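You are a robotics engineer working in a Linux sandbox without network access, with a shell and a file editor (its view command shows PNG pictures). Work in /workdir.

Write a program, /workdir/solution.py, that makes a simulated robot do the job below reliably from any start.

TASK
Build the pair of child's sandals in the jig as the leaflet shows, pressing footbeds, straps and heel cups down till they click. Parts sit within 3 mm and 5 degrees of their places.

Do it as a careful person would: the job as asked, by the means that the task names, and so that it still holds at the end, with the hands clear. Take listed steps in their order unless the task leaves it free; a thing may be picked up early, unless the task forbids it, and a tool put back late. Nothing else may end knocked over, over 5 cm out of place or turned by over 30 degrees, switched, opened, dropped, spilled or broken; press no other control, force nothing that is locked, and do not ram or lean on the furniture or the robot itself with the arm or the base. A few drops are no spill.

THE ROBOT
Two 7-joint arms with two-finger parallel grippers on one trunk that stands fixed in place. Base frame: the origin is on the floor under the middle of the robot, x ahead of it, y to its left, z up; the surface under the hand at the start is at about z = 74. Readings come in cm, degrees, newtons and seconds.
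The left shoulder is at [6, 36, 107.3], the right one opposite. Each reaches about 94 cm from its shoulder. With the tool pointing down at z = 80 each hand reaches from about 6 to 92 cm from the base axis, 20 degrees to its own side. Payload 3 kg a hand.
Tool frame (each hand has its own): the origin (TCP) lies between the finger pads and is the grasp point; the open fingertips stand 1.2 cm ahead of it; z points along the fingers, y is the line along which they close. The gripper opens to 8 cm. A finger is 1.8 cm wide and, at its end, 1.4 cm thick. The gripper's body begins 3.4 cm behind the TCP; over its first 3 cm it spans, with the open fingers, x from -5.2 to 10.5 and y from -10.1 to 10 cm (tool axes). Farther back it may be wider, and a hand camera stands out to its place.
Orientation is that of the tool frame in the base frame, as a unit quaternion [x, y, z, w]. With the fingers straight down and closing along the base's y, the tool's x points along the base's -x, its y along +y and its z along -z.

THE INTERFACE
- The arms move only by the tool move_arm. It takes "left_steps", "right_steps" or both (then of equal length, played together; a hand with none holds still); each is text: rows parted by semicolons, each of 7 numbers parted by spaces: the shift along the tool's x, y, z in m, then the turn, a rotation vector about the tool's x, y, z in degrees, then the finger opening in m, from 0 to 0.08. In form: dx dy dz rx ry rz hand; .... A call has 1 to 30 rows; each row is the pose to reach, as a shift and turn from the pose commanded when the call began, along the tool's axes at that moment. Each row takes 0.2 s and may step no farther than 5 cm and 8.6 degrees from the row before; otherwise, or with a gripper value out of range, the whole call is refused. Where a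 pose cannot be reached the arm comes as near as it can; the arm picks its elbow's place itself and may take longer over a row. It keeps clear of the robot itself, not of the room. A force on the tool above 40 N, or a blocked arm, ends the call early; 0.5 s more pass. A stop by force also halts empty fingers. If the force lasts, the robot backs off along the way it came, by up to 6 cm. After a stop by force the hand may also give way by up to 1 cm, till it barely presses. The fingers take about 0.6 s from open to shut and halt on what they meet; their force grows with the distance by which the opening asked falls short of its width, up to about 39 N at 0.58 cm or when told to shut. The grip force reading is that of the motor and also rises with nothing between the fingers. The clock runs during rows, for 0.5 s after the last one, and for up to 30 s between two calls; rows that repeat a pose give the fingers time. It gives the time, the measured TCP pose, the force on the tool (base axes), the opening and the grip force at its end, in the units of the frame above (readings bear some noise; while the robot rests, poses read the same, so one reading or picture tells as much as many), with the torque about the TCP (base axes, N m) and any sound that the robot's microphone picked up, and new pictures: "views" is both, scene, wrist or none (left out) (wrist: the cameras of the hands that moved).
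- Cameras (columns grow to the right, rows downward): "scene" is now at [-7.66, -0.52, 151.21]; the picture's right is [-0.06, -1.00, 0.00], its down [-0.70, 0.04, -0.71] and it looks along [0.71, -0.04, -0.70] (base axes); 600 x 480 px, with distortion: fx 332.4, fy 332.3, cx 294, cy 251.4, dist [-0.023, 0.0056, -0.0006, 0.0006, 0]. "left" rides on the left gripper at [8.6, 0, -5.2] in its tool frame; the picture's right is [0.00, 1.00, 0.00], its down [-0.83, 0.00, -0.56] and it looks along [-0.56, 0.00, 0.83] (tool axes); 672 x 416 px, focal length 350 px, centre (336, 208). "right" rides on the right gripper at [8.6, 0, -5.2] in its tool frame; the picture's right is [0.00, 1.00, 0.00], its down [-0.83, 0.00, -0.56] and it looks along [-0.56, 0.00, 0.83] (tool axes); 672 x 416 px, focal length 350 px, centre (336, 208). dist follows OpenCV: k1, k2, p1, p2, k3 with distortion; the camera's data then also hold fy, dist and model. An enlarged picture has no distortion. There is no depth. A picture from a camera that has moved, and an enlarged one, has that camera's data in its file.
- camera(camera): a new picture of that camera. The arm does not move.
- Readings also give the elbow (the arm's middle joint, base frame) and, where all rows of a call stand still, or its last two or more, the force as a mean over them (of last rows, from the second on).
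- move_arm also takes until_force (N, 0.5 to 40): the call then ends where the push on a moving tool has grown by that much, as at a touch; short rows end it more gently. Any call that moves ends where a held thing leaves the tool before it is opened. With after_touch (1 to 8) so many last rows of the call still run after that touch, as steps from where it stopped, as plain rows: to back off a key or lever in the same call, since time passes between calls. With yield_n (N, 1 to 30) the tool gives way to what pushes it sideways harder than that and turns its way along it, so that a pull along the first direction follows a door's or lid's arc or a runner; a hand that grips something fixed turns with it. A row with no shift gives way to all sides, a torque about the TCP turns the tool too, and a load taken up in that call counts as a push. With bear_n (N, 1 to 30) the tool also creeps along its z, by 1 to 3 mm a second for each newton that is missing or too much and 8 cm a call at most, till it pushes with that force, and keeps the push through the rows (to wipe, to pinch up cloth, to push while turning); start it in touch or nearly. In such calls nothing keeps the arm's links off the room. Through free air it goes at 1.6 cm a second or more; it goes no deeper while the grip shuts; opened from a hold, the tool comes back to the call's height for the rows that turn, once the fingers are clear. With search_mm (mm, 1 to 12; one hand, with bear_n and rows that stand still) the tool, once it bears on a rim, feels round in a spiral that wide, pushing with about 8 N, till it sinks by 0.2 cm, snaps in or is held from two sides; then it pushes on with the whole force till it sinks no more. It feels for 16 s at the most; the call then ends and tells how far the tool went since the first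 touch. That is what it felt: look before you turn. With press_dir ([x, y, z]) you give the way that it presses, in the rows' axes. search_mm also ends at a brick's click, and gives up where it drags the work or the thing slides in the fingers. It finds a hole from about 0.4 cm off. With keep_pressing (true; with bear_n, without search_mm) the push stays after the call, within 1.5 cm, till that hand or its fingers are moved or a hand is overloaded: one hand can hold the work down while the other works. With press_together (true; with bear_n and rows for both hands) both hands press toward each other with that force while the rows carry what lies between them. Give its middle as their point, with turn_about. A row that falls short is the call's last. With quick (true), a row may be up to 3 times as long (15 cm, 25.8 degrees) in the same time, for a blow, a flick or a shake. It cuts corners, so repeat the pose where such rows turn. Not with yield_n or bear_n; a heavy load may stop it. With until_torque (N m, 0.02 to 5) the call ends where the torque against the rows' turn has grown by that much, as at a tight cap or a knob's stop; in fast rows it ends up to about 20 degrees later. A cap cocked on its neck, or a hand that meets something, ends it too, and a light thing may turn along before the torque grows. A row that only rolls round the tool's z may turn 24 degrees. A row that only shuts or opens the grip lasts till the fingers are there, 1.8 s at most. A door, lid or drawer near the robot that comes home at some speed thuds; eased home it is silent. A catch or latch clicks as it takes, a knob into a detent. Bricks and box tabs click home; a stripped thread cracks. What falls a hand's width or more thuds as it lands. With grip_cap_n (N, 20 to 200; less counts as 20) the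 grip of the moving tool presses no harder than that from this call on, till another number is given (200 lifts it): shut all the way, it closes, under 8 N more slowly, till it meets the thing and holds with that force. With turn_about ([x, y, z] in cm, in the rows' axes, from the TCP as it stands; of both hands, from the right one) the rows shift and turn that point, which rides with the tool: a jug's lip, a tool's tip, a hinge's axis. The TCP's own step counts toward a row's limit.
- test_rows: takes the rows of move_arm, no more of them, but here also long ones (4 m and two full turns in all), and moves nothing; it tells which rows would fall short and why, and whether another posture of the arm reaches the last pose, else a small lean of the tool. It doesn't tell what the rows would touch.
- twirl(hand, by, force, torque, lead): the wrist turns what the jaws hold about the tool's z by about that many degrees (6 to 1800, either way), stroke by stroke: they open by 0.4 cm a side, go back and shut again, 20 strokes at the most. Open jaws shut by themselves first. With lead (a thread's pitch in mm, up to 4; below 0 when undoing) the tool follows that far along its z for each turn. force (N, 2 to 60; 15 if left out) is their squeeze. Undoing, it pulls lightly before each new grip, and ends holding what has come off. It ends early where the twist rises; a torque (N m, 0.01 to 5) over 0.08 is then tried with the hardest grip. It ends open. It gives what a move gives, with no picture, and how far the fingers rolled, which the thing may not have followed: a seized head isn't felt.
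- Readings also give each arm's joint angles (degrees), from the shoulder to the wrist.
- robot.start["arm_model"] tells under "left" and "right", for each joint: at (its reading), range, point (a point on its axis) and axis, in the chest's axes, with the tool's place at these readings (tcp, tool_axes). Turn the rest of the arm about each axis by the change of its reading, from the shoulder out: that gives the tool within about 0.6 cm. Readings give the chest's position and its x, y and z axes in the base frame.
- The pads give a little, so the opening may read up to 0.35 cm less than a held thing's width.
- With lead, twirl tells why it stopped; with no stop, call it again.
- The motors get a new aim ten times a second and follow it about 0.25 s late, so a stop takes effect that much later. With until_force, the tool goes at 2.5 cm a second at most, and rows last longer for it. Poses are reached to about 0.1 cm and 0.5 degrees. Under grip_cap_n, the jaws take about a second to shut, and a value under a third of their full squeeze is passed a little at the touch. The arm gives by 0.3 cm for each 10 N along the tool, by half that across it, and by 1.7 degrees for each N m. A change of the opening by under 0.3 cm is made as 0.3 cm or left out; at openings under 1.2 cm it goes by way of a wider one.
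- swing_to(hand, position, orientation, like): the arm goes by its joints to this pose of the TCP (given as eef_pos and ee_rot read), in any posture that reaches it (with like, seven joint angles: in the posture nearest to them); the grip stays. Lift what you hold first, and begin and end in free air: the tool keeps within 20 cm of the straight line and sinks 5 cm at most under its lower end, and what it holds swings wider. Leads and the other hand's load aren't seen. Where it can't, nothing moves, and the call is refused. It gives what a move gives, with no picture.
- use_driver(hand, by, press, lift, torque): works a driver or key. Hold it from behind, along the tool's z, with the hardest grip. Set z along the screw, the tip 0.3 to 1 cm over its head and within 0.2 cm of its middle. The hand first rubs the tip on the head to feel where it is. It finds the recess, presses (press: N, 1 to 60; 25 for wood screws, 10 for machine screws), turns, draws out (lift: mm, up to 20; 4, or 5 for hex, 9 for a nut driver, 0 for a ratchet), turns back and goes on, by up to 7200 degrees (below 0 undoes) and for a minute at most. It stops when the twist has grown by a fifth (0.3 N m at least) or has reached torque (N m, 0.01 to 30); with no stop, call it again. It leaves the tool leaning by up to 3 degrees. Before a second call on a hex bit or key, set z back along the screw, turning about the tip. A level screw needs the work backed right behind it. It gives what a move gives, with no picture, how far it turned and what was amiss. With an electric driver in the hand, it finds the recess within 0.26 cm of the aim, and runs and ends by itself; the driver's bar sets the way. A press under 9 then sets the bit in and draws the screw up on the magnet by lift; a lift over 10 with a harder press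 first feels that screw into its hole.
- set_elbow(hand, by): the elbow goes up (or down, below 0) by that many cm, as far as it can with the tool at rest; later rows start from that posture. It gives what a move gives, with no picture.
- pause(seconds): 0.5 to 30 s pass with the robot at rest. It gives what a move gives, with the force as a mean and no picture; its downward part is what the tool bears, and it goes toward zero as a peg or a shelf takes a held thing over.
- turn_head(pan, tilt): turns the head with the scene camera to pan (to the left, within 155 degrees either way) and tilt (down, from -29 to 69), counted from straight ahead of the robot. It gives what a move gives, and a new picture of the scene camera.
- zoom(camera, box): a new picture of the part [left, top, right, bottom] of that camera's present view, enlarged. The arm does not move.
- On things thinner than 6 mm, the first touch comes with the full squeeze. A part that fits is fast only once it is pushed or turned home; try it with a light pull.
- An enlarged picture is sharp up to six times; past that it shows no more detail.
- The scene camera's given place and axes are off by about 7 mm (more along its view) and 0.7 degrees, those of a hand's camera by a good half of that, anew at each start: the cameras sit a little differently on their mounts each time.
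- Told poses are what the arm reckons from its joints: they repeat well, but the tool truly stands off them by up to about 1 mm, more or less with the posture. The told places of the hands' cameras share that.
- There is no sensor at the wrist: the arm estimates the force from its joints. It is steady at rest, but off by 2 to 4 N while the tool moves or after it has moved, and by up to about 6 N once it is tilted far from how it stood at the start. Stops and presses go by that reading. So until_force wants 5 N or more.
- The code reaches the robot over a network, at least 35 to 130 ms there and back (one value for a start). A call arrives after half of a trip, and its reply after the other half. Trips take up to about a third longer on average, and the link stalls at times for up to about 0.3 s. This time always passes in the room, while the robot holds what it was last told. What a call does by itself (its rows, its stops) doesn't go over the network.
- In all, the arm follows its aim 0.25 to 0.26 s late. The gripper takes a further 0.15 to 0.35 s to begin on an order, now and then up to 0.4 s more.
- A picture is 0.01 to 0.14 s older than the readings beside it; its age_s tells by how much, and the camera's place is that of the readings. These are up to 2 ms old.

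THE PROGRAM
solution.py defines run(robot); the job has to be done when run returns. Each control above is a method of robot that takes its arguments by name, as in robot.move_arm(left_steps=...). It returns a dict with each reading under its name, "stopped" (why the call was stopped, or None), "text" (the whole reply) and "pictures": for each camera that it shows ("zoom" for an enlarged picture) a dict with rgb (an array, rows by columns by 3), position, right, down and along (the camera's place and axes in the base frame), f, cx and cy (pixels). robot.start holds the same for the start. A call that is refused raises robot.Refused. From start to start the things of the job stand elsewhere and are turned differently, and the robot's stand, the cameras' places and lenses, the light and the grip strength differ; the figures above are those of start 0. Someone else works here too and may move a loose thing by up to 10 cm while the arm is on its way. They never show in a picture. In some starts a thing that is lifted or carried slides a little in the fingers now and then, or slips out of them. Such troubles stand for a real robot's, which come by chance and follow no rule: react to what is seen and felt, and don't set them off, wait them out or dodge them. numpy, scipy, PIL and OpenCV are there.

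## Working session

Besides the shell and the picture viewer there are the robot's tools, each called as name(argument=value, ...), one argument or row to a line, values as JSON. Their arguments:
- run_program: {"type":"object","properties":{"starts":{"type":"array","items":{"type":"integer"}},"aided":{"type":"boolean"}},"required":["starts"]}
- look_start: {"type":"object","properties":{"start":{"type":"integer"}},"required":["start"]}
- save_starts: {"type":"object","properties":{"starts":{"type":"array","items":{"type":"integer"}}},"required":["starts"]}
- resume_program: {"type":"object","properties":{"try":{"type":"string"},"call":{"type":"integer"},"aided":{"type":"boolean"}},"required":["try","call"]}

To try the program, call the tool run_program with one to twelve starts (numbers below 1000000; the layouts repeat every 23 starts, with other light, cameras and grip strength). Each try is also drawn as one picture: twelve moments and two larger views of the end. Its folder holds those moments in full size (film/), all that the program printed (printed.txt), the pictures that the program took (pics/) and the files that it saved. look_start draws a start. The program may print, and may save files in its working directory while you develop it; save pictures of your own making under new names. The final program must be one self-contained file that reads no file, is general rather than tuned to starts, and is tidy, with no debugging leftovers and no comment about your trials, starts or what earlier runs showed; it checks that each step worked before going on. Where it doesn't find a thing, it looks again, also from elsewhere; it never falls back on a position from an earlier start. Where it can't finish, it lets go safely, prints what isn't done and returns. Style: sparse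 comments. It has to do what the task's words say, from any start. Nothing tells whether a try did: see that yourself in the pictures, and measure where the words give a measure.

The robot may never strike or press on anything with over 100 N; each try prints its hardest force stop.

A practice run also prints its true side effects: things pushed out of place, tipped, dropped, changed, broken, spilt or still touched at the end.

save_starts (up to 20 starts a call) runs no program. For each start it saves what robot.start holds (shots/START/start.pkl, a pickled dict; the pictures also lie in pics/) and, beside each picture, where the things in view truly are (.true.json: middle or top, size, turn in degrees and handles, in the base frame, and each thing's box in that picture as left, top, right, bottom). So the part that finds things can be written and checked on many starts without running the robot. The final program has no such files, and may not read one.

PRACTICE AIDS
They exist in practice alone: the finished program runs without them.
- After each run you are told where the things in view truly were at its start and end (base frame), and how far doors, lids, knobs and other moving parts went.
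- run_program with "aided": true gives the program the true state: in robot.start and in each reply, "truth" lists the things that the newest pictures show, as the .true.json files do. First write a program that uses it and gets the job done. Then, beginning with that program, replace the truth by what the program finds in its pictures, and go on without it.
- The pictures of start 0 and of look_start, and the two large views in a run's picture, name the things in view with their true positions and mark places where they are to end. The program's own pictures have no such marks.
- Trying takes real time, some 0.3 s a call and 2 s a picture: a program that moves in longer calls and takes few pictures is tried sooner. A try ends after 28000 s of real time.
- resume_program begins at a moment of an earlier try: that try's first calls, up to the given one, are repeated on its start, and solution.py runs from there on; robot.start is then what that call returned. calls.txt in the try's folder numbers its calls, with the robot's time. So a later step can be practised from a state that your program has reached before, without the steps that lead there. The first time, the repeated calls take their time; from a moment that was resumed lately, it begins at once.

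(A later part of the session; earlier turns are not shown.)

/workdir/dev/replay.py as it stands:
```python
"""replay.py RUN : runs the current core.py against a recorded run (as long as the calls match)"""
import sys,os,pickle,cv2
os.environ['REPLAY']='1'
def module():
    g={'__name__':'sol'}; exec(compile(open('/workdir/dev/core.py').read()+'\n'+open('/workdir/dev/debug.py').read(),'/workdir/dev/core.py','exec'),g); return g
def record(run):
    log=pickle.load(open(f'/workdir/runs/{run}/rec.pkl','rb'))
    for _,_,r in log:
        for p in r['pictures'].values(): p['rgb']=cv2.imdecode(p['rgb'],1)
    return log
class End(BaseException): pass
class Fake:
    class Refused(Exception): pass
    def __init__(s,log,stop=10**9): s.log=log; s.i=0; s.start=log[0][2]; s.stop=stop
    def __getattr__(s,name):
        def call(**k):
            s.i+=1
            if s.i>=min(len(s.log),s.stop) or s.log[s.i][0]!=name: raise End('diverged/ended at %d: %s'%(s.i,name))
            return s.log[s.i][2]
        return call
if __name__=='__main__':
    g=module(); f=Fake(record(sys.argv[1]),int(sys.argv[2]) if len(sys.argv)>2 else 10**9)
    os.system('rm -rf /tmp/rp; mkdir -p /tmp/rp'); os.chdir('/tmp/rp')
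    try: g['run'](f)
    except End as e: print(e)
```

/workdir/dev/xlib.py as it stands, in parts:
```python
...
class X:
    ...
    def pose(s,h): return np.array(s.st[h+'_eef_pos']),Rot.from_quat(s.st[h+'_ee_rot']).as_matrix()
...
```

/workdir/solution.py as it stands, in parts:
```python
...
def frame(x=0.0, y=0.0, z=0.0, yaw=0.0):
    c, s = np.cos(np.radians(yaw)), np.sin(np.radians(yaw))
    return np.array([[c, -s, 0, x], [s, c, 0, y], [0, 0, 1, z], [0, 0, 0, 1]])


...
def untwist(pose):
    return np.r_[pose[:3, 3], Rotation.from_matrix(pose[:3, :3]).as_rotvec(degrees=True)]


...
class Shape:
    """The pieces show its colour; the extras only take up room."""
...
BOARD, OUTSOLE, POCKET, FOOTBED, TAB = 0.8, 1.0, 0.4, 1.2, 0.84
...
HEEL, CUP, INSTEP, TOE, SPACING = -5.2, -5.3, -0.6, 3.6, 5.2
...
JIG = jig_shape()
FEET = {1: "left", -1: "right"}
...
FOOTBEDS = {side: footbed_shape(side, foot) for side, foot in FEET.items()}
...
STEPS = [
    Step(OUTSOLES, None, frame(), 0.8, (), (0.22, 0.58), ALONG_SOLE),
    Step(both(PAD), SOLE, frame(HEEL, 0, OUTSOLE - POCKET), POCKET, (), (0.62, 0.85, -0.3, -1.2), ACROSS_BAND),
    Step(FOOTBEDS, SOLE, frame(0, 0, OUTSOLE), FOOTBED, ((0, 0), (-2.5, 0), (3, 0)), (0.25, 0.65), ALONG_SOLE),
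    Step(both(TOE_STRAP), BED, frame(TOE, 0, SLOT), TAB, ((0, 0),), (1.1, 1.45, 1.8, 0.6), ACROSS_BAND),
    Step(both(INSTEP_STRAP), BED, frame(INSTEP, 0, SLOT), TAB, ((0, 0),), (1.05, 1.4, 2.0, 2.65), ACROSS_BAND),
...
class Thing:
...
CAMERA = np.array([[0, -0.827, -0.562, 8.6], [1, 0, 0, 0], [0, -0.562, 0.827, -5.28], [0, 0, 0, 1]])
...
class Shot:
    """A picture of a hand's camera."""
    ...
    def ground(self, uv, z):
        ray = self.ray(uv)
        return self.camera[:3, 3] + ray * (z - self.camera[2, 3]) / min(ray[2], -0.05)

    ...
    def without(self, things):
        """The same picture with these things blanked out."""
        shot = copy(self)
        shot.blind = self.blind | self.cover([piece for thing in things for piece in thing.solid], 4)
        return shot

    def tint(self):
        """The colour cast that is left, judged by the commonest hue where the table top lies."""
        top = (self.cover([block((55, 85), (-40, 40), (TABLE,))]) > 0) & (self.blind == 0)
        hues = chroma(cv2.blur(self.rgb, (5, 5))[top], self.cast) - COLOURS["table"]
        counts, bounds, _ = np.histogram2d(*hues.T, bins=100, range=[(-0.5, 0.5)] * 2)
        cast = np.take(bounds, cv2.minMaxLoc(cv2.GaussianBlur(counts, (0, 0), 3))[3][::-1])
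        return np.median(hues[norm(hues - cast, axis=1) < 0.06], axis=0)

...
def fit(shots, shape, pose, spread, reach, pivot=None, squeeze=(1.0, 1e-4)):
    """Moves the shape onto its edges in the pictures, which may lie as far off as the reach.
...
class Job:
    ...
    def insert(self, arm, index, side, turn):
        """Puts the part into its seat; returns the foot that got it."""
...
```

View /tmp/m.png

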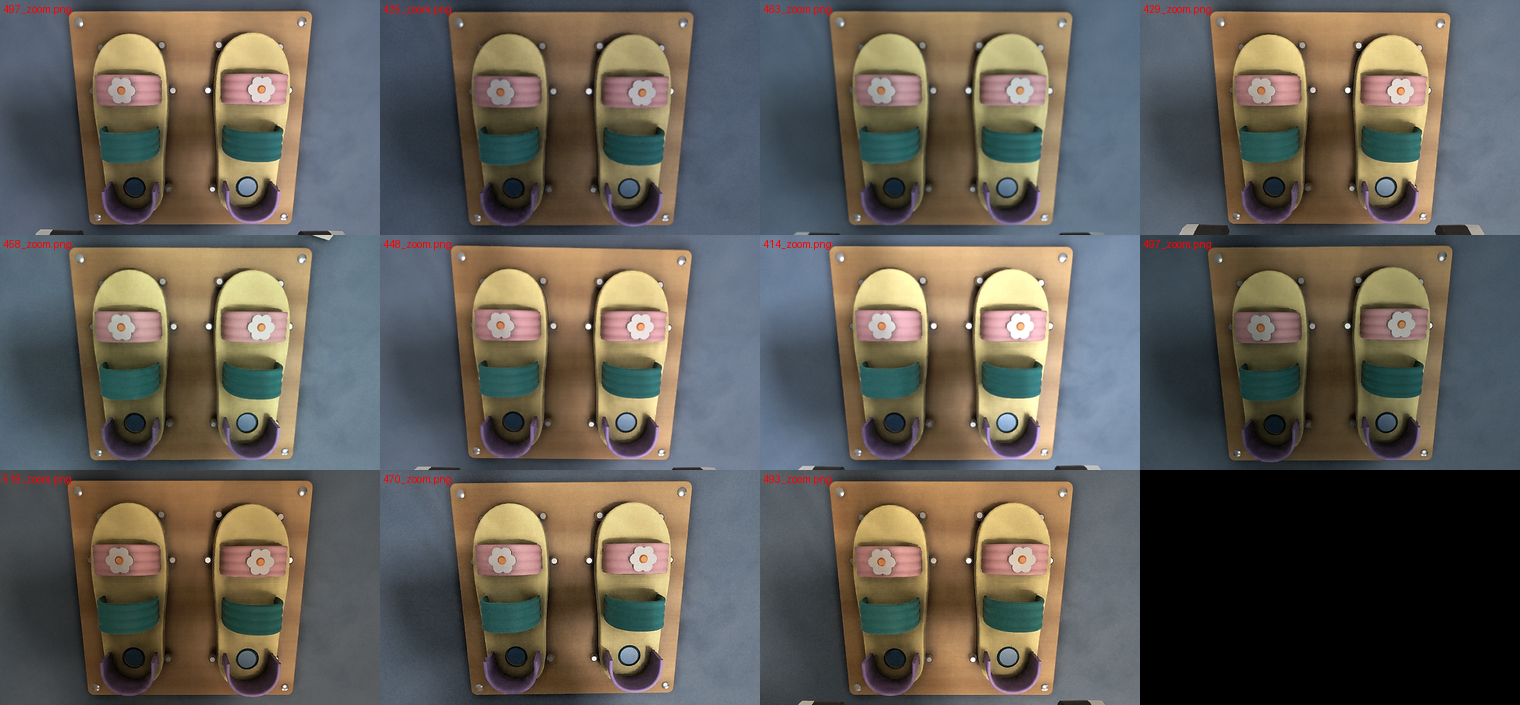

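```bash
cd /workdir && sed -n 200,246p solution.py && sed -n 583,603p solution.py && sed -n 947,960p solution.py && cat > /tmp/meas2.py <<'EOF'
import sys,os,glob,json,types; sys.path.insert(0,'/workdir/dev'); os.environ['OVER']='0'
import replay,numpy as np,cv2
g=replay.module(); globals().update({k:v for k,v in g.items() if not k.startswith('__')})
for s in range(81,92):
    arm=types.SimpleNamespace(mount=np.eye(4),cast=np.zeros(2),width=8)
    def load(f):
        p=json.load(open(f[:-3]+'json')); p['rgb']=cv2.imread(f)[...,::-1].copy()
        T=frame(*p['position']); T[:3,:3]=np.stack([p['right'],p['down'],p['along']],1); arm.pose=T@inv(CAMERA); return Shot(p,arm),p
    arm.cast=load(f'/workdir/runs/050_start{s}/pics/000_right.png')[0].tint()
    out={1:[],-1:[]}; J=None; qs=[]
    for f in sorted(glob.glob(f'/workdir/runs/050_start{s}/pics/*zoom.png'))[-3:]:
        sh,p=load(f); board=Shape('jig','wood',JIG.pieces)
        if J is None:
            h,w=p['rgb'].shape[:2]; c=np.ravel(sh.ground(np.array([[w/2,h/2]]),74.8)); r=p['right']; yaw=np.degrees(np.arctan2(r[0],-r[1]))
            c0=frame(c[0],c[1],74.8,yaw)
            cands=[fit([sh],board,fit([sh],board,c0@frame(dx,0,0),(2,2,1,.3,.3,5),2.0).pose,(1,1,1,.3,.3,2),.5) for dx in (-1,0,1,2)]
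            J=max(cands,key=lambda t:t.quality).pose
        j=fit([sh],board,J,(1,1,1,.3,.3,2),1.2); j=fit([sh],board,j.pose,(1,1,1,.3,.3,2),.3); qs.append(j.quality)
        for side in FEET:
            home=j.pose@frame(0,side*SPACING,OUTSOLE); others=[Thing(STEPS[i].shapes[k],j.pose@frame(0,k*SPACING,OUTSOLE)@STEPS[i].seat) for i in (3,4,5) for k in FEET]
            r=fit([sh.without(others)],FOOTBEDS[side],home,(.4,.4,.02,.1,.1,3),.45)
            out[side].append(untwist(inv(home)@r.pose)[[0,1,5]]*[10,10,1])
    print(s,J[:2,3].round(1),np.round(qs,2),*['%s %s'%(FEET[k],np.median(v,0).round(1)) for k,v in out.items()],'(mm, mm, deg)')
EOF
python3 /tmp/meas2.py; cmp solution.py runs/050_start81/solution.py && cmp solution.py runs/049_start69/solution.py && echo same
```

```text
    return Shape("heel cup", "purple", wall + [tab(0, 2.1, 0.8), tab(0, -2.1, 0.8), tab(-2.15, 0, 1.0, 90)])


def jig_shape():
    corners = [disc(x, y, 0.8, z, 16) for x in (9.35, -9.38) for y in (9.77, -9.77) for z in (-0.03, -BOARD)]
    lines = [level(sole_outline(side, 0.065) + [0, side * SPACING], 0) for side in (1, -1)]
    pins = [post(x, side * (y + SPACING), (0.4, 0), (0.4, 0.5), (0.25, 0.8)) for side in (1, -1) for x, y in PINS]
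    return Shape("jig", "wood", [np.vstack(corners)], lines=lines, extras=pins)


JIG = jig_shape()
FEET = {1: "left", -1: "right"}
OUTSOLES = {side: outsole_shape(side, foot) for side, foot in FEET.items()}
FOOTBEDS = {side: footbed_shape(side, foot) for side, foot in FEET.items()}
PAD = Shape("heel pad", "blue", [post(0, 0, (1.19, 0), (1.3, 0.11), (1.3, 0.37)),
                                 post(0, 0, (1.0, 0.37), (1.0, 1.35), (0.82, 1.6))], turns=range(0, 360, 15))
TOE_STRAP = strap_shape("toe strap", "pink", 2.5, 2.19, 3.41, [post(0, 0, (0.95, 3.4), (0.95, 3.75))])
INSTEP_STRAP = strap_shape("instep strap", "teal", 2.255, 3.1, 4.61)
STRAPS = (TOE_STRAP, INSTEP_STRAP)
HEEL_CUP = cup_shape()
LEAFLET = Shape("leaflet", "white",
                [block((z / 2, 19.3 - z / 5), (-21, 21), (z, z + 0.5)) for z in np.arange(0, 26.5, 0.5)])

# One step of the leaflet: its part for each foot, the step whose part takes it, its seat on that
# part, how deep it goes in, where and with what opening it is pressed if it clicks, how high
# above its foot the fingertips hold it and where along it they may do so.
Step = namedtuple("Step", "shapes base seat depth presses tips stations")
ALONG_SOLE = (-1.5, -2.5, -3.5, -4.5, -5.5, -0.5, 0.5, 1.5, 2.5, 3.5, 4.5)
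ACROSS_BAND = (0, 0.35, -0.35)
SOLE, BED = 0, 2


def both(shape):
    return dict.fromkeys(FEET, shape)


STEPS = [
    Step(OUTSOLES, None, frame(), 0.8, (), (0.22, 0.58), ALONG_SOLE),
    Step(both(PAD), SOLE, frame(HEEL, 0, OUTSOLE - POCKET), POCKET, (), (0.62, 0.85, -0.3, -1.2), ACROSS_BAND),
    Step(FOOTBEDS, SOLE, frame(0, 0, OUTSOLE), FOOTBED, ((0, 0), (-2.5, 0), (3, 0)), (0.25, 0.65), ALONG_SOLE),
    Step(both(TOE_STRAP), BED, frame(TOE, 0, SLOT), TAB, ((0, 0),), (1.1, 1.45, 1.8, 0.6), ACROSS_BAND),
    Step(both(INSTEP_STRAP), BED, frame(INSTEP, 0, SLOT), TAB, ((0, 0),), (1.05, 1.4, 2.0, 2.65), ACROSS_BAND),
    Step(both(HEEL_CUP), BED, frame(CUP, 0, SLOT), TAB, ((-0.7, 2.6),), (1.5, 1.9, 1.1, 0.6), (-0.3, 0.1, -0.8)),
]
KINDS = [list(dict.fromkeys(step.shapes.values())) for step in STEPS]


    def detect(self, shapes, floor):
        """All things of these shapes, which look alike, that stand upright on the floor."""
        shape, things = shapes[0], []
        turns = [frame(yaw=yaw) for yaw in np.arange(0, 360 / len(shape.turns), 7.5 if shape.flat else 15)]
        for blob, _ in self.blobs(shape, floor + shape.middle[2]):
            size = blob.sum()
            for _ in range(2):
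                score, pose = self.match(shape, blob, floor + shape.middle[2], turns)[0]
                if score < 0.3:
                    break
                fits = [Thing(s, *fit([self], s, pose, (1, 1, 0.15, 0.2, 0.2, 15), 0.8)[:2]) for s in shapes]
                thing = max(fits, key=lambda t: t.quality)
                thing.pose = upright(thing.pose, floor)
                if thing.quality > (0.65 if shape.flat else 0.5) and self.framed(thing) > (0.5 if shape.flat else 0.75):
                    things.append(thing)
                blob[self.cover(thing.solid, 3) > 0] = 0
                if blob.sum() < 0.3 * size:
                    break
        return things


    def find_jig(self):
        for lookout in (-1, 56, -5, 0), (1, 56, 10, 0), *LOOKOUTS:
            shot = self.overview(*lookout)
            for blob, _ in shot.blobs(JIG, self.floor + BOARD):
                turns = [frame(yaw=yaw) for yaw in range(-40, 41, 4)]
                _, pose = shot.match(JIG, blob, self.floor + BOARD / 2, turns)[0]
                found = fit([shot], JIG, pose, (1, 1, 0.5, 0.5, 0.5, 5), 1.0)
                if found.quality > 0.6:
                    self.jig = Thing(JIG, upright(found.pose, self.floor + BOARD))
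                    self.room = (min(self.room[0], found.pose[1, 3] - 61), max(self.room[1], found.pose[1, 3] + 60))
                    return self.find_leaflet([shot])
        raise Trouble("the jig was not found")

    def find_leaflet(self, shots):
sameTraceback (most recent call last):
  File "/tmp/meas2.py", line 14, in <module>
    h,w=p['rgb'].shape[:2]; c=np.ravel(sh.ground(np.array([[w/2,h/2]]),74.8)); r=p['right']; yaw=np.degrees(np.arctan2(r[0],-r[1]))
                                       ~~~~~~~~~^^^^^^^^^^^^^^^^^^^^^^^^^^^^
  File "/workdir/dev/core.py", line 417, in ground
    ray = self.ray(uv)
  File "/workdir/dev/core.py", line 414, in ray
    return self.camera[:3, :3] @ [*(uv - self.centre) / self.f, 1]
           ~~~~~~~~~~~~~~~~~~~~^~~~~~~~~~~~~~~~~~~~~~~~~~~~~~~~~~~
ValueError: setting an array element with a sequence. The requested array has an inhomogeneous shape after 1 dimensions. The detected shape was (2,) + inhomogeneous part.
```

```bash
cd /workdir && sed -i 's|np.array(\[\[w/2,h/2\]\])|np.array([w/2,h/2])|' /tmp/meas2.py && python3 /tmp/meas2.py
```

```text
81 [75.3  0.5] [0.92 0.89 0.89] left [-0.2 -0.7 -0.5] right [ 0.3 -0.2 -0.4] (mm, mm, deg)
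82 [72.8 -8.5] [0.9  0.86 0.89] left [ 0.4 -0.1 -0.7] right [ 0.  -0.4  0.4] (mm, mm, deg)
83 [74.4 -8.7] [0.92 0.9  0.9 ] left [-0.5 -0.5 -0.4] right [-0.3  0.6  0.5] (mm, mm, deg)
84 [ 76.1 -10.5] [0.91 0.9  0.9 ] left [-0.9 -0.3 -0. ] right [-0.7 -0.2 -0.6] (mm, mm, deg)
85 [72.9 -9.5] [0.9  0.89 0.88] left [ 0.1 -0.3 -0.4] right [ 0.   0.3 -0.4] (mm, mm, deg)
86 [75.7 -2.5] [0.92 0.89 0.89] left [-0.3  0.1 -0.1] right [ 0.2 -0.4  0.3] (mm, mm, deg)
87 [ 74.1 -14.3] [0.92 0.89 0.89] left [-0.2 -0.3 -0.3] right [-0.2  0.6  0.2] (mm, mm, deg)
88 [ 76.1 -13.4] [0.9  0.89 0.89] left [-1.1 -1.2 -0.3] right [ 0.7  0.2 -0.3] (mm, mm, deg)
89 [73.8 -2.7] [0.9  0.89 0.89] left [ 0.1 -0.7 -0.1] right [-1.   0.2  0.4] (mm, mm, deg)
90 [74.1 -2.4] [0.92 0.89 0.89] left [ 0.9 -0.   0. ] right [ 0.9 -0.2  0. ] (mm, mm, deg)
91 [75.3  3.6] [0.92 0.89 0.89] left [-1.1 -0.5 -0.2] right [ 0.5 -0.4 -0. ] (mm, mm, deg)
```

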